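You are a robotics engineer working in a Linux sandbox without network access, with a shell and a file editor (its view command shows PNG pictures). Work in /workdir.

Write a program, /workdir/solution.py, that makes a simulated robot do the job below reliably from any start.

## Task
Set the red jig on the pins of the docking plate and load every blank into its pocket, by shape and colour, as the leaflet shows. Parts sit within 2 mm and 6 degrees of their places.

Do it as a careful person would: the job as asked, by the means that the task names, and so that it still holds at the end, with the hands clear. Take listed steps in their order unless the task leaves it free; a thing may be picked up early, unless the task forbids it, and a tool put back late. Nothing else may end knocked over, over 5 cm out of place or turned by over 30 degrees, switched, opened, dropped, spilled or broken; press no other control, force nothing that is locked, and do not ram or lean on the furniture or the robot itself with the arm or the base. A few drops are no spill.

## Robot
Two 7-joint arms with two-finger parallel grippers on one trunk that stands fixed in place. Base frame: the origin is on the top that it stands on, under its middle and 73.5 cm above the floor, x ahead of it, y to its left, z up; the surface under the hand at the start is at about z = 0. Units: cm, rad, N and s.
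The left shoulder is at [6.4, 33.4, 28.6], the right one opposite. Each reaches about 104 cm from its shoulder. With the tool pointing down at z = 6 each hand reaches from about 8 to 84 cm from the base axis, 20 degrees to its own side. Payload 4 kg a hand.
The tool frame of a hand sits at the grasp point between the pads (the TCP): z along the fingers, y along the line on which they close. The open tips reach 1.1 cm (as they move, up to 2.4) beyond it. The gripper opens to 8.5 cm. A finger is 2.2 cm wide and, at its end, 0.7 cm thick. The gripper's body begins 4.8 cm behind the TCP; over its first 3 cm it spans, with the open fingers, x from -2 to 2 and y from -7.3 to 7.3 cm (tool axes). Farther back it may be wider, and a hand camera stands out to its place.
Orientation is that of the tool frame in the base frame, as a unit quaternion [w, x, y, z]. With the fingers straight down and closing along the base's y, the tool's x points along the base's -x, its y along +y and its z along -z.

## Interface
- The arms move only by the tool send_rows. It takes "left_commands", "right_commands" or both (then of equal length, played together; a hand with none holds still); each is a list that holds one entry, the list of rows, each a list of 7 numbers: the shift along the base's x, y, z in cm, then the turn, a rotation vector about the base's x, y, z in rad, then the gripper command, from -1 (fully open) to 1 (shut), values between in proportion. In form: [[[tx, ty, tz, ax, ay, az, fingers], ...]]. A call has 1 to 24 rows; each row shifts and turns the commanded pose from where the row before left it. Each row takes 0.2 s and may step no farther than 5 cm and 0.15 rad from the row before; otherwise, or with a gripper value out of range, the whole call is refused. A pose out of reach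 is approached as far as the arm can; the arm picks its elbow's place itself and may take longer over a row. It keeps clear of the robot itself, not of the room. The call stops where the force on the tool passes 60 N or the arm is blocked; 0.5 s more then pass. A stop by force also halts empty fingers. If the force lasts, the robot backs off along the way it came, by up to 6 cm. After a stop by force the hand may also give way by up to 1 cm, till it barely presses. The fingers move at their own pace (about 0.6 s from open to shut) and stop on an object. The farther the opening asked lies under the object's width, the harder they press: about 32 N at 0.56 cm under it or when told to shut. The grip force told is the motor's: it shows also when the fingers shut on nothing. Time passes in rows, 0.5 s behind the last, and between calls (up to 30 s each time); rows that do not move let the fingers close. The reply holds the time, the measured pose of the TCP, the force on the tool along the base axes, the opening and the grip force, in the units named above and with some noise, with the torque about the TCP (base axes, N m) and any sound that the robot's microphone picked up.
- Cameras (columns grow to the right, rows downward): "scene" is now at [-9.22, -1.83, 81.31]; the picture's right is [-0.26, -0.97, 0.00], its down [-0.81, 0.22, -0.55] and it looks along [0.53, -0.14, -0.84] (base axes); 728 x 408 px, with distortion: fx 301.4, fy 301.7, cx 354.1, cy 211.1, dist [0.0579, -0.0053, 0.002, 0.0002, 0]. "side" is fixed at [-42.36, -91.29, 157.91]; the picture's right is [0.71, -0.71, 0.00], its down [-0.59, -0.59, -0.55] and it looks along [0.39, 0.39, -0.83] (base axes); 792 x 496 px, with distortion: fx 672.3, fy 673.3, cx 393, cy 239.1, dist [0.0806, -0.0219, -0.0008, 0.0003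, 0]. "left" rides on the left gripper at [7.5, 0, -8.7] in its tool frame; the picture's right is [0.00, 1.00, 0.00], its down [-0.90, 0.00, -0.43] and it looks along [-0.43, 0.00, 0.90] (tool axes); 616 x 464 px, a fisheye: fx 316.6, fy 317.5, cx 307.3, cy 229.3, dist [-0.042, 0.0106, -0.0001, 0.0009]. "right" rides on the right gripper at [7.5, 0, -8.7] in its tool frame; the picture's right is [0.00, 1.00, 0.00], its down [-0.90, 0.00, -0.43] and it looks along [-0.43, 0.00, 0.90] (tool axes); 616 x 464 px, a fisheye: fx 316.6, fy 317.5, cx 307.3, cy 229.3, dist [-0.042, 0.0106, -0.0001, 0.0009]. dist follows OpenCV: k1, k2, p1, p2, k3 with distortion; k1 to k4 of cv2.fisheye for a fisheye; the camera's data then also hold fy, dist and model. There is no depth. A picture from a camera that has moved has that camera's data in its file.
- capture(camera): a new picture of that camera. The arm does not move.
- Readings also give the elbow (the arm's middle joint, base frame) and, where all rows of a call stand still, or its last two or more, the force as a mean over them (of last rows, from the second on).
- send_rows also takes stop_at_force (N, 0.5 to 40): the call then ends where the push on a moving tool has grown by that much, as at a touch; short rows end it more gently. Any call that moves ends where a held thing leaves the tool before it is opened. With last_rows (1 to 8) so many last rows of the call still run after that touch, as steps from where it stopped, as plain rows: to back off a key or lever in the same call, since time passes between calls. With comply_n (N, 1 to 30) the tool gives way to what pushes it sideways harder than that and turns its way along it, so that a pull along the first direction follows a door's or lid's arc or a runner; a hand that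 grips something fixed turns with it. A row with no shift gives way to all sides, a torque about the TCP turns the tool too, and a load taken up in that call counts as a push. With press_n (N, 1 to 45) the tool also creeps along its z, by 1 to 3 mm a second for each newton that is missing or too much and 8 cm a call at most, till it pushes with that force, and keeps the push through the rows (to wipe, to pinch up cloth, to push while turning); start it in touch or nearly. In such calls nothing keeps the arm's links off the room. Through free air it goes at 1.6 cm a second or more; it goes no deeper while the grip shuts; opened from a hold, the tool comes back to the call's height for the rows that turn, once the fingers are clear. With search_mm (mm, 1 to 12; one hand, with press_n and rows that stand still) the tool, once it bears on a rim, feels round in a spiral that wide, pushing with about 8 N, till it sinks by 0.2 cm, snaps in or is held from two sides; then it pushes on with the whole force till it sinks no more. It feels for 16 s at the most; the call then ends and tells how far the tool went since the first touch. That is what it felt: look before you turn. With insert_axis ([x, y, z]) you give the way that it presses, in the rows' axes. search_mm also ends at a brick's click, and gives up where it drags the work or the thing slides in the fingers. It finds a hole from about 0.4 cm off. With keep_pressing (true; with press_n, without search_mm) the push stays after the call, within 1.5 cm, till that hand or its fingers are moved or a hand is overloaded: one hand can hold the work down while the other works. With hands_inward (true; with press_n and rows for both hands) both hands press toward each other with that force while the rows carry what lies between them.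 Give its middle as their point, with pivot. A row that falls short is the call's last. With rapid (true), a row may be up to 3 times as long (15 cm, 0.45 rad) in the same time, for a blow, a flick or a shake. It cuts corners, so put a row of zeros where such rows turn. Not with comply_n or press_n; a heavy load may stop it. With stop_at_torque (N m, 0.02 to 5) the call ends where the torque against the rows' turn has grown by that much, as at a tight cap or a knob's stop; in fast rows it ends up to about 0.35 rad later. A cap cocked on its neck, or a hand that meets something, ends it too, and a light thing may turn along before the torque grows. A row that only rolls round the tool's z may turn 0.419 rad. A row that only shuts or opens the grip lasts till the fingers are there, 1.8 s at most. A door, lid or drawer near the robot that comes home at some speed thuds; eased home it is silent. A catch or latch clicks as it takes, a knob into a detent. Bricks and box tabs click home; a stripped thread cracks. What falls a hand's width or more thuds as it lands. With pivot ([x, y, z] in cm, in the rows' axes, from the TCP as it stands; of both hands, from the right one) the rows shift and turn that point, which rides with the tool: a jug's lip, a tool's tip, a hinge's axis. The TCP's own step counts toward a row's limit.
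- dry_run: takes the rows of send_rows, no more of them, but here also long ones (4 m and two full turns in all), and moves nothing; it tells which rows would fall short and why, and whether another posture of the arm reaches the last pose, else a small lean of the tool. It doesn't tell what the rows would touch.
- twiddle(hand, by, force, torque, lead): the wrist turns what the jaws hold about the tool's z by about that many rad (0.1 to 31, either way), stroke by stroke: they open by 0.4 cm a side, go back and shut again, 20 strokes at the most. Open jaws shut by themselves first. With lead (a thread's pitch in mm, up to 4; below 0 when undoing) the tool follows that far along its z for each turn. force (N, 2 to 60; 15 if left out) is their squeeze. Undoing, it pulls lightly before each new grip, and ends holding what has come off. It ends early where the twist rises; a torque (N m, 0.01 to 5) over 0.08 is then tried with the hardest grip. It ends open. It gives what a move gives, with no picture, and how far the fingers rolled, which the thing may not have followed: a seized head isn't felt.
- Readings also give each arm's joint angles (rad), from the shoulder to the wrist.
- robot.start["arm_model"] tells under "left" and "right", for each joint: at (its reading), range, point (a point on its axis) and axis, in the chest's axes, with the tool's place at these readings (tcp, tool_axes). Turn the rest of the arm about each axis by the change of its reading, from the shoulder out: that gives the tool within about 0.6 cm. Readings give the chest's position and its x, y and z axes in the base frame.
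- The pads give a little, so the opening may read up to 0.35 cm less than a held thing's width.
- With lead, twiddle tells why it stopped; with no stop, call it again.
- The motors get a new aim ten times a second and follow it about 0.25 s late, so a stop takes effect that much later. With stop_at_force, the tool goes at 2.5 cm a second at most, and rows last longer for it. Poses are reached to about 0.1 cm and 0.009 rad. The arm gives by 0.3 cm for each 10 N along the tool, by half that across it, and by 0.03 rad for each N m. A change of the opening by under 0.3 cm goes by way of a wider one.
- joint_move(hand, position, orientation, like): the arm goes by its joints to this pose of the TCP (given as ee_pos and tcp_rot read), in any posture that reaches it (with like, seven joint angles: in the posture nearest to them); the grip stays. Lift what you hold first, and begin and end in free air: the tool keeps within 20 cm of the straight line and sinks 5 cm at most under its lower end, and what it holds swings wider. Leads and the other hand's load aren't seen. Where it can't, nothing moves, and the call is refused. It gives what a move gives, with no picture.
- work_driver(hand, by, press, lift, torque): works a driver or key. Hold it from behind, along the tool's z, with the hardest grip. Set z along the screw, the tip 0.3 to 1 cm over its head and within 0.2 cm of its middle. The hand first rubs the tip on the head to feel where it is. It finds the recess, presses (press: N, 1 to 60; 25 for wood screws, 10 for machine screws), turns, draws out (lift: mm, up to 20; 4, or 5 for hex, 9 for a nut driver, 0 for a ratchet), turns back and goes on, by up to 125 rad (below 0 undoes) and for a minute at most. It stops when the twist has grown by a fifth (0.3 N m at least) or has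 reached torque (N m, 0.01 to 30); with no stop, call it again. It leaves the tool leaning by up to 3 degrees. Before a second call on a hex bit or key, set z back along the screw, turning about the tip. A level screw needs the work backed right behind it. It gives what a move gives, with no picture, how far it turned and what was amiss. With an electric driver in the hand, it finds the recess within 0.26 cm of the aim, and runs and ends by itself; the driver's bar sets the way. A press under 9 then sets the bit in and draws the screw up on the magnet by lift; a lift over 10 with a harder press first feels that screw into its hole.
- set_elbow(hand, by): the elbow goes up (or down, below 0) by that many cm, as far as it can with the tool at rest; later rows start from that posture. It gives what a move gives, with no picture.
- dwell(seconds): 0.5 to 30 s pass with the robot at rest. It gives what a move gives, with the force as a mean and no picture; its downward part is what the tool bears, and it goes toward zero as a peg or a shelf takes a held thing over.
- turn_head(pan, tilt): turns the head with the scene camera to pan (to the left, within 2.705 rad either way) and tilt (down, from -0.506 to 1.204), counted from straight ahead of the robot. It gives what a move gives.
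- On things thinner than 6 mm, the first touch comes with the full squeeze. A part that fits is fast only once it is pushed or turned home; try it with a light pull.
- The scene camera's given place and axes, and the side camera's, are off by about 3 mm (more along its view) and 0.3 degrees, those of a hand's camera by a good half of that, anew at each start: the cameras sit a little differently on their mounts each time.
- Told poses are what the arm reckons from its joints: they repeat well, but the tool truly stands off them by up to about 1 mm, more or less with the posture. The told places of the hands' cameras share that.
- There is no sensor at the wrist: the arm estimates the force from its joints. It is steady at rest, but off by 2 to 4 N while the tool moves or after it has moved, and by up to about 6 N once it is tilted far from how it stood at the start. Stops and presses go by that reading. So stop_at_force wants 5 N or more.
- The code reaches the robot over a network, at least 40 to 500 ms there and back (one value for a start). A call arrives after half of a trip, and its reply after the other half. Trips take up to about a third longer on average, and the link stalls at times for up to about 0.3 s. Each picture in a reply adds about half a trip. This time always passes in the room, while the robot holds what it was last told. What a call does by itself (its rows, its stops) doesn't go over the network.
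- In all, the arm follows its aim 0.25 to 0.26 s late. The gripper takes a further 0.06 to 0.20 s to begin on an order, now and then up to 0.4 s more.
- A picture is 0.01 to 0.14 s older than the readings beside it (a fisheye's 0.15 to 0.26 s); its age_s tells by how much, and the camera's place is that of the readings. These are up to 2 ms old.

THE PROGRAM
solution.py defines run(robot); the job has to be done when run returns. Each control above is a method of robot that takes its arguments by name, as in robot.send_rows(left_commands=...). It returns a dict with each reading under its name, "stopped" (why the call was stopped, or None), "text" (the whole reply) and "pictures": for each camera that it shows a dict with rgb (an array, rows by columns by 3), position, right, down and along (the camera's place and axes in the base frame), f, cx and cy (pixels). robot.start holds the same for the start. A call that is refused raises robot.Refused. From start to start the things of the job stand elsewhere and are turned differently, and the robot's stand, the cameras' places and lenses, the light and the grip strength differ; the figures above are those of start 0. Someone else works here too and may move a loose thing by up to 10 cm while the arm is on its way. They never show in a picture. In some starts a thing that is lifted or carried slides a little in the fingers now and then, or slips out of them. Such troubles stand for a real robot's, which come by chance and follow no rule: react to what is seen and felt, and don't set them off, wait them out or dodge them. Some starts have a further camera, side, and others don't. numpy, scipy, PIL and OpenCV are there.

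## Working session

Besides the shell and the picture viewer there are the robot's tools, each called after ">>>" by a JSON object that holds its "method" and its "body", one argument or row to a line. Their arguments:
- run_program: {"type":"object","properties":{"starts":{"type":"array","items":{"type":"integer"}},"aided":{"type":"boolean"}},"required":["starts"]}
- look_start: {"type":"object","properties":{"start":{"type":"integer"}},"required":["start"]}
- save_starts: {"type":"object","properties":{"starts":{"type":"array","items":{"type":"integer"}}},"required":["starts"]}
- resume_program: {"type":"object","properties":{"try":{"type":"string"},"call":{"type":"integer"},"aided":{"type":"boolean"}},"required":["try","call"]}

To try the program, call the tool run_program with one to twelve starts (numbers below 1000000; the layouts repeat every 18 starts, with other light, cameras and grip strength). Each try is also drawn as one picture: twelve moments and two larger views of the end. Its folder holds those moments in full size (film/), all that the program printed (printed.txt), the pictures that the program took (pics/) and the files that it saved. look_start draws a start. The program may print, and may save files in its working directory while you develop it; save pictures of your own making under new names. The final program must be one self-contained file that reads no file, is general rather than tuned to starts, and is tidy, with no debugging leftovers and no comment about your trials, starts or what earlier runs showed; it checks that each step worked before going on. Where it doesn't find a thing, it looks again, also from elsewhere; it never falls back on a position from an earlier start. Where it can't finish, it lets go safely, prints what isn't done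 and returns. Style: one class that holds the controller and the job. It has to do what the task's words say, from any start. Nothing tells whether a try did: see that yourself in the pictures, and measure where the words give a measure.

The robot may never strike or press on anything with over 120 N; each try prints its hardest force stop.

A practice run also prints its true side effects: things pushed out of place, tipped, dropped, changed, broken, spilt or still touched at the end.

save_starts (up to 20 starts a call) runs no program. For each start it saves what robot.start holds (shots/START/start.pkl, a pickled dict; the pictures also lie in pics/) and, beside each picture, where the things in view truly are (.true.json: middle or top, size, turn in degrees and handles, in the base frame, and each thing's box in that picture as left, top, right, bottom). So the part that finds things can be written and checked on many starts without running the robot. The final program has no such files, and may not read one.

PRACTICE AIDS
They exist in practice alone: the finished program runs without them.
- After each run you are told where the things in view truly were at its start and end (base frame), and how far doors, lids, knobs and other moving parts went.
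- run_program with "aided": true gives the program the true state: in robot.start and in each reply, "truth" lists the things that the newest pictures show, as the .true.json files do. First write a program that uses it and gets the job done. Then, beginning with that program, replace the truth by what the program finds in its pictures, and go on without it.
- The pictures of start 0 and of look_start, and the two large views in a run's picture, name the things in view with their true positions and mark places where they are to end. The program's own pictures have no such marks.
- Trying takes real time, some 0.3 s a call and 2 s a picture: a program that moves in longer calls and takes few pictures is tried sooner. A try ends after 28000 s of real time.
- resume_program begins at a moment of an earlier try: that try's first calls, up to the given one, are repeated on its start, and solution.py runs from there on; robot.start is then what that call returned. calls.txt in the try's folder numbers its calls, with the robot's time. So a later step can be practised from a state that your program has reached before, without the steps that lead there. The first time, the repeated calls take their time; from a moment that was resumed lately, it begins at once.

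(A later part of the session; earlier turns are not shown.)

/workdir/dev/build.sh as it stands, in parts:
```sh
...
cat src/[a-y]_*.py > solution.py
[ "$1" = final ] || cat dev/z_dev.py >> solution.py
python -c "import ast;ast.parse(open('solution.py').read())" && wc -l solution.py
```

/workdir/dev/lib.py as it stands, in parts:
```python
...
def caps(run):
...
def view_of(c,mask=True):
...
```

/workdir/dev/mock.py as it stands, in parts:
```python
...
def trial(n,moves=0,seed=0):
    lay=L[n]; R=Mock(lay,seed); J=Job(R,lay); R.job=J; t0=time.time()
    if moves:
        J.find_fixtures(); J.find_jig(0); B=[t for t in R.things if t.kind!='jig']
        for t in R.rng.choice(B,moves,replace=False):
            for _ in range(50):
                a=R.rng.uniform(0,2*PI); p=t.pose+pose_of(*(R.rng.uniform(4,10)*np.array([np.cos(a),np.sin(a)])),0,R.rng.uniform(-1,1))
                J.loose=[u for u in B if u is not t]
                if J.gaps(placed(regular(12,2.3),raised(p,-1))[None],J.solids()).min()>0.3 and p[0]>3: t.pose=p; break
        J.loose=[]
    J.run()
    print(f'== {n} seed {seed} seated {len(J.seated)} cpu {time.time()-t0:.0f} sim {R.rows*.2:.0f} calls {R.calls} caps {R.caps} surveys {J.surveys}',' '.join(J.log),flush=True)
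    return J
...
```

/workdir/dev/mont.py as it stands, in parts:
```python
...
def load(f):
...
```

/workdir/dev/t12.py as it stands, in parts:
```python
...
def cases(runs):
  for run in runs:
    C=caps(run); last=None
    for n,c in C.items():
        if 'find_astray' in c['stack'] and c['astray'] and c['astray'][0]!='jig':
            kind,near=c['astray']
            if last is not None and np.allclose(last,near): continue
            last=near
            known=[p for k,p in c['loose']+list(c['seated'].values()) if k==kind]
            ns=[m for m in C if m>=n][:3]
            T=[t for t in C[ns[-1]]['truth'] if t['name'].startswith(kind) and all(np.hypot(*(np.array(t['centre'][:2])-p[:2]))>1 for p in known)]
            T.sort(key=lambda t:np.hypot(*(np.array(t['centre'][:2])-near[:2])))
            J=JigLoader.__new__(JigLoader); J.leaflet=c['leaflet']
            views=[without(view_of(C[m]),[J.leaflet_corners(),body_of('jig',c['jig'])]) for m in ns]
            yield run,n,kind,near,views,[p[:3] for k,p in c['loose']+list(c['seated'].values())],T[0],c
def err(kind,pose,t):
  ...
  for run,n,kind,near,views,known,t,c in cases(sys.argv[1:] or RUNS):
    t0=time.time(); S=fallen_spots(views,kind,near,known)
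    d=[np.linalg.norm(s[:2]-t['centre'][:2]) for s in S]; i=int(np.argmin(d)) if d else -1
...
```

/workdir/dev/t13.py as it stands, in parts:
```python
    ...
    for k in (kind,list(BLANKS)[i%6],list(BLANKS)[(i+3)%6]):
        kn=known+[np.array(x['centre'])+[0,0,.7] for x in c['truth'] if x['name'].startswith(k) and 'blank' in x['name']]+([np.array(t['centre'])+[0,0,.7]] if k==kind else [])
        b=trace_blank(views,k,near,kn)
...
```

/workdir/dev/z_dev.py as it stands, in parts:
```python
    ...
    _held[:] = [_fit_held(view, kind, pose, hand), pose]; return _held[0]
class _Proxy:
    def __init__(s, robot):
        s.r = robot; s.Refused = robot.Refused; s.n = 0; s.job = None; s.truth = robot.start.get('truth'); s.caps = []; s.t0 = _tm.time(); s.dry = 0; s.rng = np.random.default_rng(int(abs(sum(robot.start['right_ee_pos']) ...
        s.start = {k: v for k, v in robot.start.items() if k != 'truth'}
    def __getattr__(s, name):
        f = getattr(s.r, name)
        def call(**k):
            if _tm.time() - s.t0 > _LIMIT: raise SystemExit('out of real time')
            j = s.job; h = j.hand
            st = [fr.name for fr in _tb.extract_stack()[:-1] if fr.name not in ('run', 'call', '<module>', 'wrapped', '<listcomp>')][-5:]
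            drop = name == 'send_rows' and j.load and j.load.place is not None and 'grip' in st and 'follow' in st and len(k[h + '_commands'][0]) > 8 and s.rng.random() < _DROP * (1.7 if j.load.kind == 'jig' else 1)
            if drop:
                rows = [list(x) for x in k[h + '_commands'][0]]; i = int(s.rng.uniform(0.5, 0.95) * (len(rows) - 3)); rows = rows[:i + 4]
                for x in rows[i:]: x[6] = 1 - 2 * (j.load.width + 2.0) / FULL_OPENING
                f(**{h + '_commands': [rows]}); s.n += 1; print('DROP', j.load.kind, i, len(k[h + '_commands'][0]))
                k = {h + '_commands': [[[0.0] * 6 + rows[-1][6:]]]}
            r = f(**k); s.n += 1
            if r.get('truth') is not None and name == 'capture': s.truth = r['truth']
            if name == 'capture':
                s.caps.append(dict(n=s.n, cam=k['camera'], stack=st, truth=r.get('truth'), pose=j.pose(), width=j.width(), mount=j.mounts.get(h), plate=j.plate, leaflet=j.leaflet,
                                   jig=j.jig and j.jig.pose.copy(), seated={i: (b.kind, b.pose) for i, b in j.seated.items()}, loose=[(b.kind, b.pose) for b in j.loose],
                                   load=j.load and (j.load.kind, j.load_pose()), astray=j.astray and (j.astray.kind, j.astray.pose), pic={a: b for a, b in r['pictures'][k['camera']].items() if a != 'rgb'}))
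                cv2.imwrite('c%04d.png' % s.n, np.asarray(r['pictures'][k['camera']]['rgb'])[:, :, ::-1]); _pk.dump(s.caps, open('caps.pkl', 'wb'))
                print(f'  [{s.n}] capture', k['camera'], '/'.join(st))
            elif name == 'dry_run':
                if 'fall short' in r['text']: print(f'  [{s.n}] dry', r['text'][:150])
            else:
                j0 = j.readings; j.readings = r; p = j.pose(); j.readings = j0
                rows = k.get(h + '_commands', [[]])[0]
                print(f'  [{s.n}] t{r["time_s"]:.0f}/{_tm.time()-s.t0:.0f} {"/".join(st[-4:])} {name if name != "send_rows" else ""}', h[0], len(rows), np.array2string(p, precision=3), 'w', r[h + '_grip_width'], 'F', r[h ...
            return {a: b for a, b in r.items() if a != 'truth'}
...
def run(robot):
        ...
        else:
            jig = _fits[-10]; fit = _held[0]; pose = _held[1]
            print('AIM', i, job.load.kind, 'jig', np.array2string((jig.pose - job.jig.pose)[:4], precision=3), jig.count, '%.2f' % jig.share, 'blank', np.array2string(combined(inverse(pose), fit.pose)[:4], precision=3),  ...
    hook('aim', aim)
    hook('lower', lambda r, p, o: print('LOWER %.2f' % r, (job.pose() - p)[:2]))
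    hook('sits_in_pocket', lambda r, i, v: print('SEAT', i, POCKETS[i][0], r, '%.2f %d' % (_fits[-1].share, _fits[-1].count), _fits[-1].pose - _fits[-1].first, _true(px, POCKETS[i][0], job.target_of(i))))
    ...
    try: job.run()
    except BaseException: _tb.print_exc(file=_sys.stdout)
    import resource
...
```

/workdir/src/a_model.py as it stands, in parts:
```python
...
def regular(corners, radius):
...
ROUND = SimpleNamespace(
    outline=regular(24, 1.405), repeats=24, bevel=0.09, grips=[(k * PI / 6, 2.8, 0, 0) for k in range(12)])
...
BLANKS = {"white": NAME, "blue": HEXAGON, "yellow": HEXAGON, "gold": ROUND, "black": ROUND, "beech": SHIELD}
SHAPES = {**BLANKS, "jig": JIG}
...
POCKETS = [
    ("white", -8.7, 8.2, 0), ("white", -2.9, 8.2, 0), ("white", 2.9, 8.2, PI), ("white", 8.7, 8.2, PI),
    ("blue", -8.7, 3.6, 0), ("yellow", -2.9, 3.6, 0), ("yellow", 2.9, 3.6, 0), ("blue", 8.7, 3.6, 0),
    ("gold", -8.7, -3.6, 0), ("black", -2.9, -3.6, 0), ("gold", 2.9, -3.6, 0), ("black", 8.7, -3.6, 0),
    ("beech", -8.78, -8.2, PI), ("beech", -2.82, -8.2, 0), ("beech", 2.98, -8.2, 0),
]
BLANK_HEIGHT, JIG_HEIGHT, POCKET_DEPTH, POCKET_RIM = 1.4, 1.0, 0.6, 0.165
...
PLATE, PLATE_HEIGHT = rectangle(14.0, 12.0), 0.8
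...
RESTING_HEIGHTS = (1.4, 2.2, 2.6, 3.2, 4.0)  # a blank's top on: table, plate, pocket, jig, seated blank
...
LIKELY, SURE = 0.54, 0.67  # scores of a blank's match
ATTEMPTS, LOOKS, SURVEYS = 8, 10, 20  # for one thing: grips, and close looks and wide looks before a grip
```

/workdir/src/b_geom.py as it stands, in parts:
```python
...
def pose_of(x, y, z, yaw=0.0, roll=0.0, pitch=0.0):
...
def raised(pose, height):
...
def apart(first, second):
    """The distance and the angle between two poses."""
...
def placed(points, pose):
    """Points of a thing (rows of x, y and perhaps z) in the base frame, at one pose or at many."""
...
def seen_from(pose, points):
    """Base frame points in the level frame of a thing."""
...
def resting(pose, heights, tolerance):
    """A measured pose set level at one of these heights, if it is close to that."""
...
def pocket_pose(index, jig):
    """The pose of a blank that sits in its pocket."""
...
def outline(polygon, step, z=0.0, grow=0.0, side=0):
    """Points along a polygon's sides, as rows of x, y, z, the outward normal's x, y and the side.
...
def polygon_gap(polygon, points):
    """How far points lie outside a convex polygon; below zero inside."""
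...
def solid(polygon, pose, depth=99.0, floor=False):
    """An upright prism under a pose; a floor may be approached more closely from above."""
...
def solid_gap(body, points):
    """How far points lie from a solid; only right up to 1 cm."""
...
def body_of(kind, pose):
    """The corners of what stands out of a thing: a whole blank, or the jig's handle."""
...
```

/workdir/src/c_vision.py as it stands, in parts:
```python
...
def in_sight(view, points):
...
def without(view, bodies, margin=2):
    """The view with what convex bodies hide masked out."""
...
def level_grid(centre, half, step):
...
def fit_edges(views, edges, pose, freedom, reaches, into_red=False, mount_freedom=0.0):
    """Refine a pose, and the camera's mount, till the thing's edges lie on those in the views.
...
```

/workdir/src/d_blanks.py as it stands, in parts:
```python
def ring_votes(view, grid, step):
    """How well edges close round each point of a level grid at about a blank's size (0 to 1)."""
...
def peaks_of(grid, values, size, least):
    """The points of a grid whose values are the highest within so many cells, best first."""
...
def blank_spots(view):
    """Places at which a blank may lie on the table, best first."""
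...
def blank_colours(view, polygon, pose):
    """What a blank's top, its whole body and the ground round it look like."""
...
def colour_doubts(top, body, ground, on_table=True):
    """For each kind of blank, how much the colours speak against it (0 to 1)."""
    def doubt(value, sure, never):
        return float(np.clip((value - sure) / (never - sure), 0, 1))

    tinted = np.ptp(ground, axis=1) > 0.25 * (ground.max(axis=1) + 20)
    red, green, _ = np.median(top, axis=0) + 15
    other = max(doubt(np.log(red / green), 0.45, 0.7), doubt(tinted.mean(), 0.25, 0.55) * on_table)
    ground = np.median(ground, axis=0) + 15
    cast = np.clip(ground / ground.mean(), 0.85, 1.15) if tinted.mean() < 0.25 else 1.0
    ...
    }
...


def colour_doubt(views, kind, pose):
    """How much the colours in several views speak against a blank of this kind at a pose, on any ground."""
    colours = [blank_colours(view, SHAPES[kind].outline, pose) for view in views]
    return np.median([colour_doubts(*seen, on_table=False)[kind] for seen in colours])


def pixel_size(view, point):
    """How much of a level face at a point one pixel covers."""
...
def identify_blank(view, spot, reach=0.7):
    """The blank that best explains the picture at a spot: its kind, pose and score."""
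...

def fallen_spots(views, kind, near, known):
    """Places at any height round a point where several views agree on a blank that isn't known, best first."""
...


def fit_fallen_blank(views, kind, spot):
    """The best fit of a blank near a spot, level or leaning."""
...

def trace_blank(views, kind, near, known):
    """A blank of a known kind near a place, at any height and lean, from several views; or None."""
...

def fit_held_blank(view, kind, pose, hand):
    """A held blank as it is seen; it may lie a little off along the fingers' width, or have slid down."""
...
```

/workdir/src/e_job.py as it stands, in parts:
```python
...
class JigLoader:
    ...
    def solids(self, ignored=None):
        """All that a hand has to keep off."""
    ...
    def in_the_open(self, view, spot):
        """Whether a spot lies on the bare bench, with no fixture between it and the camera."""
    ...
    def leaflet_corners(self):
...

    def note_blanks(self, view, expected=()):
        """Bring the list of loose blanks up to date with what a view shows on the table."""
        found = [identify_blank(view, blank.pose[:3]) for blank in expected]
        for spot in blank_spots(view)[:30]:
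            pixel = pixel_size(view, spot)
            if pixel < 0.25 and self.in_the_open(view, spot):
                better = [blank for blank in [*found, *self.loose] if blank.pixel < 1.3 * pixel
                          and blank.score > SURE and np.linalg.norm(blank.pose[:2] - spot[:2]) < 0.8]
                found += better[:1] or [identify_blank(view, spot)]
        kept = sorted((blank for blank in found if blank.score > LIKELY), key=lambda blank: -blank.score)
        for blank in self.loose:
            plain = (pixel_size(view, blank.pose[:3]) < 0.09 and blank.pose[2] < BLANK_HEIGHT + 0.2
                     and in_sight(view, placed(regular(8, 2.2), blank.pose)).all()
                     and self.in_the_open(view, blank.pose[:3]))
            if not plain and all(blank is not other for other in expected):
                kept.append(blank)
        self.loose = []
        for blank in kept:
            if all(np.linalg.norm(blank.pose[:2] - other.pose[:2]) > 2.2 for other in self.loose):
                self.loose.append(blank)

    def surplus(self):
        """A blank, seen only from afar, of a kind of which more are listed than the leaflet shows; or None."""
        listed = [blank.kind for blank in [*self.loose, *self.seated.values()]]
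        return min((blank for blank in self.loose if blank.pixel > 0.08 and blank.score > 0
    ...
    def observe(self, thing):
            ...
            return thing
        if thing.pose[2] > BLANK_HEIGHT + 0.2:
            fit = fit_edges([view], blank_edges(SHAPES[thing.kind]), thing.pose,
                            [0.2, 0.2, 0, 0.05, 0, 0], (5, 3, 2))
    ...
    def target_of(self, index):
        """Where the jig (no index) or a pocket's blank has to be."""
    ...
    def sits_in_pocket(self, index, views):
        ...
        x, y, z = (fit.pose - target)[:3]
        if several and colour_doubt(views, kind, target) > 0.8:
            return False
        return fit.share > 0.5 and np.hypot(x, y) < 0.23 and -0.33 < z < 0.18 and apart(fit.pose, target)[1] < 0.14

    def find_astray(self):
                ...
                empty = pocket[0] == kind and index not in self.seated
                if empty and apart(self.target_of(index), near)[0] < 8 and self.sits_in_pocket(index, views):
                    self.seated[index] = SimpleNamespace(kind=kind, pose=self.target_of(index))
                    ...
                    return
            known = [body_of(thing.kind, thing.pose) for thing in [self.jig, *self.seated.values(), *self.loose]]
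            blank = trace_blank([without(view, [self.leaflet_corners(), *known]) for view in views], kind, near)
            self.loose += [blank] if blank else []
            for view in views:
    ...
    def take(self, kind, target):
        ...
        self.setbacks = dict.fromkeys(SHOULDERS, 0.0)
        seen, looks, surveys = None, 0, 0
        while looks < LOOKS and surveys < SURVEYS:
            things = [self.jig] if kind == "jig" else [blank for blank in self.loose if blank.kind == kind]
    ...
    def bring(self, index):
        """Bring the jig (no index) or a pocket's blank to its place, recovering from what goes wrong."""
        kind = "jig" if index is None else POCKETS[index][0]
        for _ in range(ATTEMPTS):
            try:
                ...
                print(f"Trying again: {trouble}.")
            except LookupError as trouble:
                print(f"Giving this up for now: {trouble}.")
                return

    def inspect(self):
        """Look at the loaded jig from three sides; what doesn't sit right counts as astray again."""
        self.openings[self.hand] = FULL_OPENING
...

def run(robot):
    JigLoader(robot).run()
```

View /workdir/dev/s1.png

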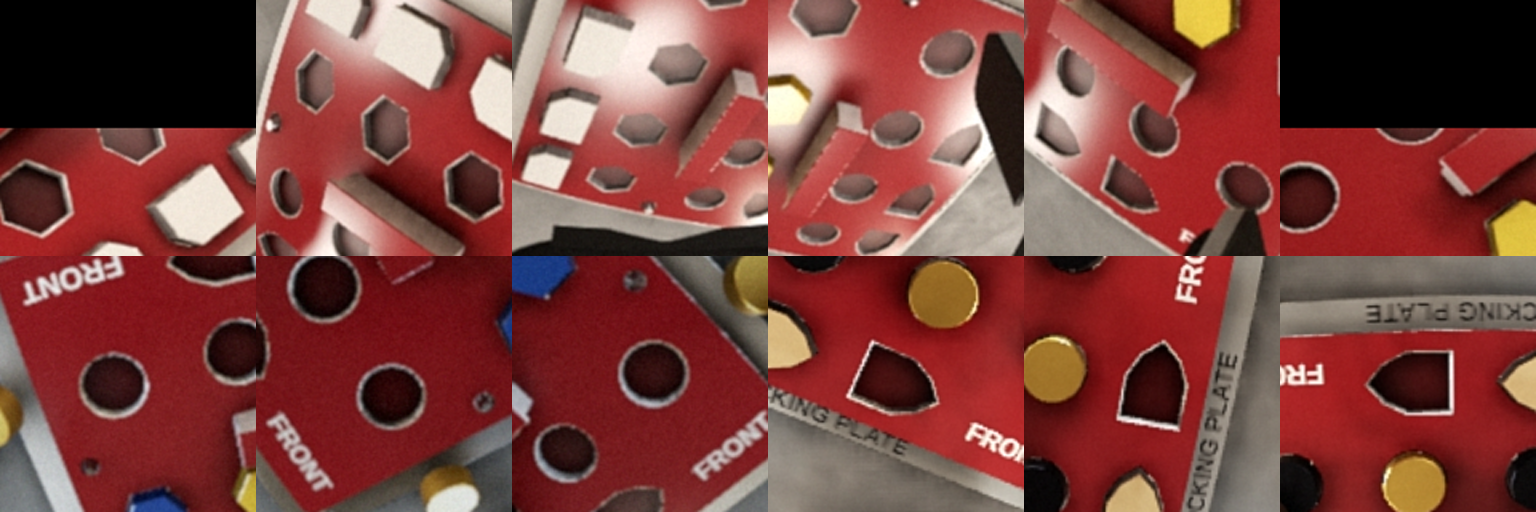

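```bash
cd /workdir && cat > dev/t14.py <<'E'
# empty and filled pockets in sets of three views and in single checks
from lib import *
out=[]
for run in '009_start9 009_start5 009_start16 010_start1 010_start2 010_start3 010_start9 010_start12 010_start17'.split():
    C=caps(run); ns=[n for n,c in C.items() if c['cam']!='scene' and c['jig'] is not None and abs(c['jig'][2]-1.8)<.01 and ('inspect' in c['stack'] or 'find_astray' in c['stack']) and 'look_round' in c['stack'] or ('look_at' in c['stack'] and ('inspect' in c['stack'] or 'find_astray' in c['stack']) and c['cam']!='scene' and c['jig'] is not None and abs(c['jig'][2]-1.8)<.01)]
    groups=[ns[i:i+3] for i in range(0,len(ns)-2,3)]+[[n] for n,c in C.items() if 'check_placed' in c['stack'] and c['seated'] is not None and abs(c['jig'][2]-1.8)<.01]
    for g in groups:
        c=C[g[-1]]; views=[without(view_of(C[n]),[body_of('jig',c['jig'])]) for n in g]; several=len(g)>1
        for i,(kind,*_) in enumerate(POCKETS):
            tg=pocket_pose(i,c['jig']); shape=SHAPES[kind]
            d=[(np.hypot(*(np.array(t['centre'][:2])-tg[:2])),t) for t in c['truth'] if 'blank' in t['name']]
            dm,t=min(d,key=lambda x:x[0]) if d else (99,None)
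            full=dm<0.5 and abs(t['centre'][2]-1.9)<.11
            if not full and (dm<3 or i in c['seated']): continue
            if several and c['astray'] and apart(tg,c['astray'][1])[0]>8: continue
            if not several and np.linalg.norm(tg[:2]-c['pose'][:2])>7: continue
            if not several and not in_sight(views[0],placed(regular(8,1.3),tg)).mean()>.7: continue
            freedom = [0.1, 0.1, 0.2 * several, 0.03 * (shape is not ROUND), 0.1 * several, 0.1 * several]
            fit = fit_edges(views, outline(shape.outline, 0.2, side=-several), tg, freedom, (4, 3, 2))
            cols=[blank_colours(v,shape.outline,tg) for v in views if in_sight(v,tg[None,:3]).all()]
            if not cols: continue
            out.append(dict(run=run,n=g[0],i=i,kind=kind,full=full,several=several,share=fit.share,close=fit.closeness,off=fit.pose-tg,ang=apart(fit.pose,tg)[1],cols=cols))
pickle.dump(out,open('dev/pock.pkl','wb'))
E
python dev/t14.py; cat > dev/t15.py <<'E'
from lib import *
D=pickle.load(open('dev/pock.pkl','rb'))
for sev in (1,0):
 for k in BLANKS:
  for full in (1,0):
    B=[d for d in D if d['kind']==k and d['full']==full and d['several']==sev]
    if not B: continue
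    geo=[d['share']>.5 and np.hypot(*d['off'][:2])<.23 and -.33<d['off'][2]<.18 and d['ang']<.14 for d in B]
    F=[]
    for d in B:
        m=np.log(np.array([np.median(c[0],axis=0) for c in d['cols']])+15)
        F.append([np.median(m[:,0]-m[:,1]),np.median(m[:,0]-2*m[:,1]+m[:,2]),np.exp(np.median(m.mean(1))),np.median([colour_doubts(*c,on_table=False)[k] for c in d['cols']]),d['share'],d['close']])
    F=np.array(F); print(sev,k,full,len(B),'geo',sum(geo),'rg,pink,lum,doubt,share,close',F.min(0),F.max(0))
E
python dev/t15.py
```

```text
1 white 1 52 geo 52 rg,pink,lum,doubt,share,close [ -0.    -0.03 184.35   0.     0.96   0.84] [  0.08   0.01 251.33   0.     1.     0.99]
1 white 0 10 geo 1 rg,pink,lum,doubt,share,close [ 0.75  0.73 32.97  1.    0.71  0.61] [ 0.98  0.94 51.6   1.    0.96  0.92]
1 blue 1 23 geo 23 rg,pink,lum,doubt,share,close [-0.61  0.01 58.49  0.    0.86  0.77] [ -0.37   0.17 115.73   0.     1.     0.95]
1 blue 0 10 geo 5 rg,pink,lum,doubt,share,close [ 0.65  0.61 31.82  1.    0.75  0.6 ] [ 0.99  0.97 58.84  1.    0.98  0.92]
1 yellow 1 21 geo 21 rg,pink,lum,doubt,share,close [  0.08  -0.93 120.09   0.     0.97   0.81] [  0.18  -0.75 180.71   0.     1.     0.95]
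1 yellow 0 10 geo 1 rg,pink,lum,doubt,share,close [ 0.6   0.56 28.78  0.7   0.73  0.55] [ 0.87  0.86 57.76  1.    0.92  0.81]
1 gold 1 32 geo 32 rg,pink,lum,doubt,share,close [ 0.12 -0.59 93.07  0.    0.86  0.75] [  0.32  -0.52 182.74   0.     1.     0.95]
1 gold 0 5 geo 2 rg,pink,lum,doubt,share,close [ 0.7   0.7  31.68  0.99  0.72  0.54] [ 0.84  0.86 54.69  1.    0.85  0.8 ]
1 black 1 37 geo 37 rg,pink,lum,doubt,share,close [ 0.01  0.04 18.71  0.    0.61  0.46] [ 0.11  0.18 65.65  0.    1.    0.91]
1 black 0 6 geo 3 rg,pink,lum,doubt,share,close [ 0.64  0.6  33.81  0.81  0.67  0.56] [ 0.84  0.79 62.31  1.    0.87  0.78]
1 beech 1 37 geo 37 rg,pink,lum,doubt,share,close [  0.1   -0.19 138.03   0.     0.96   0.84] [  0.21  -0.12 213.09   0.     1.     0.99]
1 beech 0 19 geo 5 rg,pink,lum,doubt,share,close [ 0.77  0.76 32.96  1.    0.76  0.67] [ 0.97  0.94 53.14  1.    0.98  0.95]
0 white 1 82 geo 82 rg,pink,lum,doubt,share,close [ -0.    -0.03 172.76   0.     0.83   0.73] [  0.08   0.02 248.49   0.     1.     0.99]
0 white 0 26 geo 20 rg,pink,lum,doubt,share,close [ 0.28  0.21 25.93  0.06  0.45  0.42] [  1.05   1.11 105.32   1.     0.9    0.84]
0 blue 1 26 geo 26 rg,pink,lum,doubt,share,close [-0.67 -0.07 71.04  0.    0.81  0.64] [ -0.18   0.22 138.23   0.     1.     0.95]
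0 blue 0 21 geo 9 rg,pink,lum,doubt,share,close [ 0.26  0.27 28.6   1.    0.37  0.33] [  1.05   1.03 126.08   1.     0.95   0.74]
0 yellow 1 32 geo 32 rg,pink,lum,doubt,share,close [  0.09  -0.95 121.37   0.     0.83   0.74] [  0.2   -0.73 174.7    0.     1.     0.97]
0 yellow 0 35 geo 16 rg,pink,lum,doubt,share,close [ 0.19  0.19 28.78  0.    0.35  0.3 ] [  1.01   0.98 113.38   1.     0.98   0.82]
0 gold 1 50 geo 50 rg,pink,lum,doubt,share,close [ 0.07 -0.6  58.97  0.    0.83  0.73] [  0.35  -0.35 205.76   0.     1.     0.98]
0 gold 0 22 geo 14 rg,pink,lum,doubt,share,close [ 0.16  0.11 28.93  0.03  0.4   0.29] [  1.06   1.11 127.1    1.     0.92   0.77]
0 black 1 39 geo 39 rg,pink,lum,doubt,share,close [-0.04  0.02 17.51  0.    0.65  0.54] [ 0.12  0.16 76.27  0.03  0.96  0.91]
0 black 0 13 geo 2 rg,pink,lum,doubt,share,close [ 0.2   0.15 31.07  0.01  0.25  0.21] [  0.96   0.91 128.36   1.     0.94   0.77]
0 beech 1 36 geo 35 rg,pink,lum,doubt,share,close [  0.1   -0.19 124.56   0.     0.87   0.73] [  0.27  -0.09 206.1    0.     1.     1.  ]
0 beech 0 36 geo 23 rg,pink,lum,doubt,share,close [ 0.31  0.3  27.36  0.    0.27  0.27] [  1.08   1.13 110.41   1.     1.     0.97]
```

```bash
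cd /workdir && python - <<'E'
p='src/d_blanks.py'; s=open(p).read()
s=s.replace('''    red, green, _ = np.median(top, axis=0) + 15
    other = max(doubt(np.log(red / green), 0.45, 0.7), doubt(tinted.mean(), 0.25, 0.55) * on_table)
''','''    pink = np.log(np.median(top, axis=0) + 15) @ [1, -2, 1]
    other = max(doubt(pink, 0.27, 0.5), doubt(tinted.mean(), 0.25, 0.55) * on_table)
''')
s=s.replace('''    colours = [blank_colours(view, SHAPES[kind].outline, pose) for view in views]
    return np.median([colour_doubts(*seen, on_table=False)[kind] for seen in colours])
''','''    colours = [blank_colours(view, SHAPES[kind].outline, pose) for view in views if in_sight(view, [pose[:3]]).all()]
    return np.median([colour_doubts(*seen, on_table=False)[kind] for seen in colours] or 1.0)
''')
a=s.index('def fallen_spots'); b=s.index('def fit_fallen_blank')
s=s[:a]+'''def fallen_spots(views, near):
    """Places round a point, at any height, at which several views agree that a blank may lie; best first."""
    grids = [level_grid(np.array([*near[:2], height]), 17, 0.15) for height in np.arange(BLANK_HEIGHT, 4.3, 0.4)]
    votes = np.array([np.mean([ring_votes(view, grid, 0.15) for view in views], axis=0) for grid in grids])
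    grid = np.take_along_axis(np.array(grids), votes.argmax(axis=0)[None, ..., None], axis=0)[0]
    return peaks_of(grid, votes.max(axis=0), 6, 0.15)


'''+s[b:]
a=s.index('def trace_blank'); b=s.index('def fit_held_blank')
s=s[:a]+'''def trace_blank(views, kind, near, solids):
    """A blank of a known kind near a place and outside the solids, at any height and lean; or None."""
    def depth(point):
        return -min(solid_gap(body, point[None, :3]).item() / body.weight for body in solids)

    best = None
    spots = (spot for spot in fallen_spots(views, near)
             if depth(spot) < 0.1 and colour_doubt(views, kind, pose_of(*spot)) < 0.9)
    for spot in islice(spots, 8):
        fit = fit_fallen_blank(views, kind, spot)
        pose = resting(fit.pose, RESTING_HEIGHTS, 0.25)
        score = fit.closeness * min(fit.count / 80, 1) - colour_doubt(views, kind, pose) / 2
        if pose[2] > 1.2 and depth(raised(pose, -0.65)) < 0 and score > (best.score if best else 0.55):
            best = SimpleNamespace(kind=kind, pose=pose, score=score, pixel=0.0)
    return best


'''+s[b:]
open(p,'w').write(s)
E
grep -n "def solid_gap" -A8 src/b_geom.py
```

```text
109:def solid_gap(body, points):
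110-    """How far points lie from a solid; only right up to 1 cm."""
111-    gaps, low = np.ones(points.shape[:-1]), points[..., 2] < body.pose[2] + 1
112-    local = seen_from(body.pose, points[low])
113-    gaps[low] = np.max([polygon_gap(body.polygon, local), body.weight * local[:, 2], -body.depth - local[:, 2]], axis=0)
114-    return gaps
115-
116-
117-def blank_edges(shape, step=0.2, silhouette=False):
```

```bash
cd /workdir && python - <<'E'
p='src/d_blanks.py'; s=open(p).read()
a=s.index('def trace_blank'); b=s.index('def fit_held_blank')
s=s[:a]+'''def trace_blank(views, kind, near, solids):
    """A blank of a known kind near a place and outside the solids, at any height and lean; or None."""
    def clear(top, under):
        return all(solid_gap(body, np.array([top[:3] - [0, 0, under]])).item() > 0 for body in solids)

    best = None
    spots = (spot for spot in fallen_spots(views, near)
             if clear(spot, 0.35) and colour_doubt(views, kind, pose_of(*spot)) < 0.9)
    for spot in islice(spots, 8):
        fit = fit_fallen_blank(views, kind, spot)
        pose = resting(fit.pose, RESTING_HEIGHTS, 0.25)
        score = fit.closeness * min(fit.count / 80, 1) - colour_doubt(views, kind, pose) / 2
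        if pose[2] > 1.2 and clear(pose, 0.65) and score > (best.score if best else 0.55):
            best = SimpleNamespace(kind=kind, pose=pose, score=score, pixel=0.0)
    return best


def perched(blank):
    """Whether a loose blank lies on something other than the table, or leans on it."""
    return blank.pose[2] > BLANK_HEIGHT + 0.2


'''+s[b:]
open(p,'w').write(s)

p='src/e_job.py'; s=open(p).read()
a=s.index('    def note_blanks'); b=s.index('    def surplus')
s=s[:a]+'''    def note_blanks(self, view, expected=()):
        """Bring the list of loose blanks up to date with what a view shows on the table."""
        upper, lower = ([blank for blank in self.loose if perched(blank) == up] for up in (True, False))
        view = without(view, [body_of(blank.kind, blank.pose) for blank in upper], 4)
        found = [identify_blank(view, blank.pose[:3]) for blank in expected]
        for spot in blank_spots(view)[:30]:
            pixel = pixel_size(view, spot)
            if pixel < 0.25 and self.in_the_open(view, spot):
                better = [blank for blank in [*found, *lower] if blank.pixel < 1.3 * pixel
                          and blank.score > SURE and np.linalg.norm(blank.pose[:2] - spot[:2]) < 0.8]
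                found += better[:1] or [identify_blank(view, spot)]
        kept = sorted((blank for blank in found if blank.score > LIKELY), key=lambda blank: -blank.score)
        for blank in lower:
            plain = (pixel_size(view, blank.pose[:3]) < 0.09 and self.in_the_open(view, blank.pose[:3])
                     and in_sight(view, placed(regular(8, 2.2), blank.pose)).all())
            if not plain and all(blank is not other for other in expected):
                kept.append(blank)
        self.loose = []
        for blank in kept:
            if all(np.linalg.norm(blank.pose[:2] - other.pose[:2]) > 2.2 for other in self.loose):
                self.loose.append(blank)
        self.loose += upper

'''+s[b:]
s=s.replace("        if thing.pose[2] > BLANK_HEIGHT + 0.2:\n","        if perched(thing):\n")
s=s.replace('''        if several and colour_doubt(views, kind, target) > 0.8:
            return False
''','''        if colour_doubt(views, kind, target) > 0.7:
            return False
''')
s=s.replace('''            known = [body_of(thing.kind, thing.pose) for thing in [self.jig, *self.seated.values(), *self.loose]]
            blank = trace_blank([without(view, [self.leaflet_corners(), *known]) for view in views], kind, near)
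''','''            screens = [self.leaflet_corners(), body_of("jig", self.jig.pose)]
            blank = trace_blank([without(view, screens) for view in views], kind, near, self.solids())
''')
s=s.replace('''        seen, looks, surveys = None, 0, 0
''','''        seen = next((blank for blank in self.loose if blank.kind == kind and perched(blank)), None)
        looks = surveys = 0
''')
open(p,'w').write(s)
p='dev/t12.py'; s=open(p).read()
s=s.replace("J.leaflet=c['leaflet']","J.leaflet=c['leaflet']; J.plate=c['plate']; N=SimpleNamespace; J.jig=N(kind='jig',pose=c['jig']); J.loose=[N(kind=k,pose=p) for k,p in c['loose']]; J.seated={i:N(kind=k,pose=p) for i,(k,p) in c['seated'].items()}")
s=s.replace("[p[:3] for k,p in c['loose']+list(c['seated'].values())]","J.solids()")
s=s.replace("S=fallen_spots(views,kind,near,known)","S=fallen_spots(views,near)")
open(p,'w').write(s)
p='dev/t13.py'; s=open(p).read()
s=s.replace("kn=known+[np.array(x['centre'])+[0,0,.7] for x in c['truth'] if x['name'].startswith(k) and 'blank' in x['name']]+([np.array(t['centre'])+[0,0,.7]] if k==kind else [])","kn=known+[solid(regular(8,1.4),pose_of(*np.array(x['centre'])+[0,0,.7])) for x in c['truth']+[t] if x['name'].startswith(k) and 'blank' in x['name']]")
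open(p,'w').write(s)
E
(python dev/t12.py 009_start9 009_start5 010_start1 010_start2 010_start17 > dev/m1.log 2>&1 &  python dev/t12.py 010_start3 010_start9 010_start12 > dev/m2.log 2>&1; wait); cat dev/m1.log dev/m2.log | sed 's/rank.*|//'
(python dev/t13.py 009_start9 009_start5 010_start1 010_start2 010_start17 > dev/m1.log 2>&1 &  python dev/t13.py 010_start3 010_start9 010_start12 > dev/m2.log 2>&1; wait); cat dev/m1.log dev/m2.log | grep -v '\[\]'
```

```text
009_start9 213 yellow  ('0.90', '[-0.14 -0.05  0.  ] yaw -0 tilt 0/0') 3s
009_start9 435 black  ('0.92', '[-0.1  -0.09  0.  ] yaw -6 tilt 0/0') 3s
009_start5 267 beech  ('0.91', '[ 0.05  0.01 -0.  ] yaw 0 tilt 0/0') 4s
010_start1 111 white  ('0.83', '[ 0.21 -0.03  0.03] yaw 0 tilt 7/7') 4s
010_start1 224 yellow  ('0.71', '[ 0.16 -0.02  0.  ] yaw 0 tilt 0/0') 3s
010_start1 406 beech  ('0.89', '[0.18 0.03 0.  ] yaw -0 tilt 0/0') 4s
010_start1 439 beech  ('0.85', '[0.16 0.04 0.  ] yaw 1 tilt 0/0') 4s
010_start1 472 beech  ('0.83', '[ 0.15 -0.02  0.  ] yaw -0 tilt 0/0') 4s
010_start2 87 white  ('0.87', '[0.13 0.14 0.  ] yaw -0 tilt 0/0') 4s
010_start2 159 blue  ('0.80', '[0.15 0.15 0.  ] yaw 1 tilt 0/180') 2s
010_start2 204 yellow  ('0.86', '[0.09 0.17 0.  ] yaw -0 tilt 0/0') 3s
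010_start2 249 gold  ('0.85', '[0.06 0.12 0.  ] yaw 5 tilt 0/0') 3s
010_start2 323 beech  ('0.93', '[0.09 0.16 0.  ] yaw -0 tilt 0/0') 4s
010_start2 343 beech  ('0.93', '[0.04 0.14 0.  ] yaw 0 tilt 0/0') 4s
010_start17 139 white  ('0.86', '[ 0.03 -0.18  0.06] yaw 0 tilt 13/14') 4s
010_start17 208 blue  ('0.82', '[ 0.   -0.13  0.02] yaw -1 tilt 16/18') 2s
010_start17 278 gold  ('0.83', '[-0.01 -0.17  0.  ] yaw -7 tilt 0/0') 3s
010_start3 110 white  ('0.82', '[-0.05  0.14  0.  ] yaw -0 tilt 0/0') 4s
010_start3 142 blue  ('0.87', '[-0.06  0.08  0.  ] yaw -0 tilt 0/180') 2s
010_start3 211 gold  ('0.78', '[-0.04  0.07  0.  ] yaw 4 tilt 0/0') 2s
010_start3 283 beech  ('0.91', '[-0.11  0.13  0.  ] yaw 0 tilt 0/0') 4s
010_start9 70 white  ('0.90', '[-0.1  -0.11  0.  ] yaw -0 tilt 0/0') 4s
010_start9 118 white  ('0.82', '[-0.04 -0.13  0.  ] yaw 0 tilt 0/0') 4s
010_start9 138 white  ('0.77', '[-0.   -0.09  0.  ] yaw -0 tilt 0/0') 4s
010_start9 176 white  ('0.87', '[-0.1  -0.06  0.  ] yaw -0 tilt 0/0') 4s
010_start9 396 beech  ('0.92', '[-0.08 -0.08 -0.  ] yaw 0 tilt 0/0') 4s
010_start9 431 beech  ('0.91', '[-0.09 -0.07  0.  ] yaw 0 tilt 0/0') 4s
010_start9 454 beech  ('0.92', '[-0.03 -0.08 -0.02] yaw -1 tilt 23/23') 4s
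010_start9 492 beech  ('0.72', '[ 0.04 -0.02 -0.07] yaw -0 tilt 22/23') 4s
010_start12 102 white  ('0.86', '[0.24 0.09 0.  ] yaw -0 tilt 0/0') 4s
010_start12 192 yellow  ('0.80', '[0.16 0.03 0.  ] yaw 1 tilt 0/0') 3s
010_start12 247 black  ('0.73', '[0.25 0.05 0.  ] yaw -3 tilt 0/0') 2s
010_start12 279 gold  ('0.81', '[0.17 0.09 0.09] yaw -2 tilt 21/23') 3s
010_start12 299 black  ('0.88', '[0.18 0.   0.  ] yaw -4 tilt 0/0') 3s
010_start12 318 black  ('0.86', '[ 0.23 -0.02  0.  ] yaw 7 tilt 0/0') 2s
009_start9 213 yellow [('gold', np.float64(0.61), array([ 27.93, -58.55,   1.4 ,   0.  ,   0.  ,   0.  ]), 'yellow hexagon blank', np.float64(0.1))]
010_start12 299 black [('black', np.float64(0.58), array([27.17, -4.06,  1.68,  0.  ,  0.24, -0.02]), 'gold round blank', np.float64(0.3)), ('black', np.float64(0.58), array([27.17, -4.06,  1.68,  0.  ,  0.24, -0.02]), 'gold round blank', np.float64(0.3))]
```

```bash
cd /workdir && python - <<'E'
p='src/d_blanks.py'; s=open(p).read()
s=s.replace("best.score if best else 0.55","best.score if best else 0.6")
open(p,'w').write(s)
p='src/e_job.py'; s=open(p).read()
s=s.replace("apart(self.target_of(index), near)[0] < 8 and","apart(self.target_of(index), near)[0] < 13 and")
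s=s.replace('''        kind = "jig" if index is None else POCKETS[index][0]
        for _ in range(ATTEMPTS):''','''        kind, plate_searched = "jig" if index is None else POCKETS[index][0], False
        for _ in range(ATTEMPTS):''')
s=s.replace('''            except LookupError as trouble:
                print(f"Giving this up for now: {trouble}.")
                return
''','''            except LookupError as trouble:
                if plate_searched:
                    print(f"Giving this up for now: {trouble}.")
                    return
                self.astray, plate_searched = SimpleNamespace(kind=kind, pose=self.plate), True
''')
open(p,'w').write(s)

p='dev/z_dev.py'; s=open(p).read()
s=s.replace("def run(robot):\n","""_log = None
_say = print
def print(*a, **k):
    global _log
    if _log is None: _log = open('log.txt', 'w')
    k.pop('file', None); _say(*a, file=_log, **k); _log.flush()
    if a and str(a[0]).startswith(('Trying', 'Giving', 'Stopping', 'While', 'Not done', 'The ', 'REAL', 'DROP', 'Traceback')): _say(*a)
def run(robot):
""")
s=s.replace("_tb.print_exc(file=_sys.stdout)","print(_tb.format_exc())")
s=s.replace("i = int(s.rng.uniform(0.5, 0.95) * (len(rows) - 3))","i = _drop_row(s, j, rows)")
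s=s.replace("class _Proxy:","""def _drop_row(s, j, rows):
    track = np.array(j.readings[j.hand + '_ee_pos']) + np.cumsum(rows, axis=0)[:, :3]
    over = np.flatnonzero(polygon_gap(PLATE, seen_from(j.plate, track)) < -1.0)
    if j.load.kind != 'jig' and len(over) and s.rng.random() < 0.6: return int(np.clip(over[0] - s.rng.integers(0, 2), 2, len(rows) - 4))
    return int(s.rng.uniform(0.5, 0.95) * (len(rows) - 3))
class _Proxy:""")
open(p,'w').write(s)
E
dev/build.sh; cat dev/mock.py | head -80
```

```text
1523 solution.py
"""Kinematic stand-in for the robot: tests planning only."""
from lib import *
import sys,copy
L=pickle.load(open('dev/layouts.pkl','rb'))
class Mock:
    class Refused(Exception): pass
    def __init__(s,lay,seed):
        s.start=copy.deepcopy(lay['start']); s.r=copy.deepcopy(s.start); s.things=[]; s.held=None; s.rows=0; s.calls=0; s.caps=0
        rng=np.random.default_rng(seed)
        for t in lay['things']:
            kind='jig' if t['name']=='red jig' else t['name'].split()[0]
            s.things.append(SimpleNamespace(kind=kind,pose=pose_of(*t['centre'][:2],1.0 if kind=='jig' else 1.4,np.radians(t['yaw']))))
        s.rng=rng
    def hp(s,h):
        w,*xyz=s.r[h+'_tcp_rot']; A=Rotation.from_quat([*xyz,w]).as_matrix()*[-1,1,-1]
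        return pose_from(np.array(s.r[h+'_ee_pos'])-TIP*A[:,2],A)
    def send_rows(s,**k):
        h='left' if 'left_commands' in k else 'right'; rows=k[h+'_commands'][0]; assert 1<=len(rows)<=24; s.rows+=len(rows)+2.5; s.calls+=1
        s.r=dict(s.r,stopped=None)
        for row in rows:
            assert np.linalg.norm(row[:3])<=5 and np.linalg.norm(row[3:6])<=0.15 and -1<=row[6]<=1,row
            w,*xyz=s.r[h+'_tcp_rot']; q=(Rotation.from_rotvec(row[3:6])*Rotation.from_quat([*xyz,w])).as_quat()
            s.r[h+'_tcp_rot']=[q[3],*q[:3]]; s.r[h+'_ee_pos']=list(np.array(s.r[h+'_ee_pos'])+row[:3])
            o=(1-row[6])*4.25; p=s.hp(h)
            if s.held and s.held[0]==h:
                t=s.held[1]; t.pose=combined(p,s.held[2]); floor=1.0 if t.kind=='jig' else 1.4
                if polygon_gap(PLATE,seen_from(s.job.plate,t.pose))<0: floor=1.8 if t.kind=='jig' else 2.6
                if t.pose[2]<floor-1e-3:
                    s.r[h+'_ee_pos'][2]+=floor-t.pose[2]; t.pose[2]=floor; s.r['stopped']='force'; break
                if o>0.1: s.held=None; s.r[h+'_grip_width']=o
            elif o<0.1:
                t=min(s.things,key=lambda t:np.linalg.norm(t.pose[:2]-p[:2])); s.held=(h,t,combined(inverse(p),t.pose)); s.r[h+'_grip_width']=s.job._plan.width
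            else: s.r[h+'_grip_width']=o
        s.r[h+'_elbow']=[0,0,99]
        return s.r
    def dry_run(s,**k): s.calls+=1; return dict(text='ok')
    def set_elbow(s,**k): return s.r
    joint_move=set_elbow
class Job(JigLoader):
    def __init__(s,robot,lay): super().__init__(robot); s.lay=lay; s.log=[]
    def find_fixtures(s): s.plate,s.leaflet=s.lay['plate'],s.lay['leaflet']
    def find_jig(s,v): s.jig=SimpleNamespace(kind='jig',pose=[t for t in s.robot.things if t.kind=='jig'][0].pose.copy())
    def capture(s): s.robot.caps+=1; return s.pose()
    def calibrate(s): s.look_round(s.jig.pose[:3],(16,8,12)); s.mounts[s.hand]=np.zeros(6)
    def measure_plate(s): s.look_round(s.plate[:3],(15,15))
    def note_blanks(s,p,expected=()):
        c=placed([(2,0,0)],p)[0]
        for t in s.robot.things:
            if t.kind!='jig' and t.pose[2]<1.5 and np.linalg.norm(t.pose[:2]-c[:2])<10+p[2]:
                s.loose=[b for b in s.loose if np.linalg.norm(b.pose[:2]-t.pose[:2])>1]+[SimpleNamespace(kind=t.kind,pose=t.pose.copy(),score=1,pixel=.1)]
    def observe(s,thing):
        v=s.capture()
        if thing.kind=='jig': return thing
        s.note_blanks(v); return min(s.loose,key=lambda b:np.linalg.norm(b.pose[:2]-thing.pose[:2]))
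    def grip(s,plan):
        s._plan=plan; s.log.append(f"{plan.kind[:3]}{'' if plan.hand=='right' else 'L'}{'' if plan.place is not None else '*'}:{plan.pick[5]:.2f}/{plan.cost:.0f}".replace(':0.00',':').replace(':-0.00',':')); return super().grip(plan)
    def aim(s,i): s.capture(); return s.load.place
    def sight_jig(s,v,n): return n
    def sits_in_pocket(s,i,v): return any(t.kind==POCKETS[i][0] and apart(t.pose,s.target_of(i))[0]<.1 for t in s.robot.things)
def trial(n,moves=0,seed=0):
    lay=L[n]; R=Mock(lay,seed); J=Job(R,lay); R.job=J; t0=time.time()
    if moves:
        J.find_fixtures(); J.find_jig(0); B=[t for t in R.things if t.kind!='jig']
        for t in R.rng.choice(B,moves,replace=False):
            for _ in range(50):
                a=R.rng.uniform(0,2*PI); p=t.pose+pose_of(*(R.rng.uniform(4,10)*np.array([np.cos(a),np.sin(a)])),0,R.rng.uniform(-1,1))
                J.loose=[u for u in B if u is not t]
                if J.gaps(placed(regular(12,2.3),raised(p,-1))[None],J.solids()).min()>0.3 and p[0]>3: t.pose=p; break
        J.loose=[]
    J.run()
    print(f'== {n} seed {seed} seated {len(J.seated)} cpu {time.time()-t0:.0f} sim {R.rows*.2:.0f} calls {R.calls} caps {R.caps} surveys {J.surveys}',' '.join(J.log),flush=True)
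    return J
if __name__=='__main__':
    moves=int(sys.argv[1]); seed=int(sys.argv[2])
    for n in map(int,sys.argv[3:]): trial(n,moves,seed)
```

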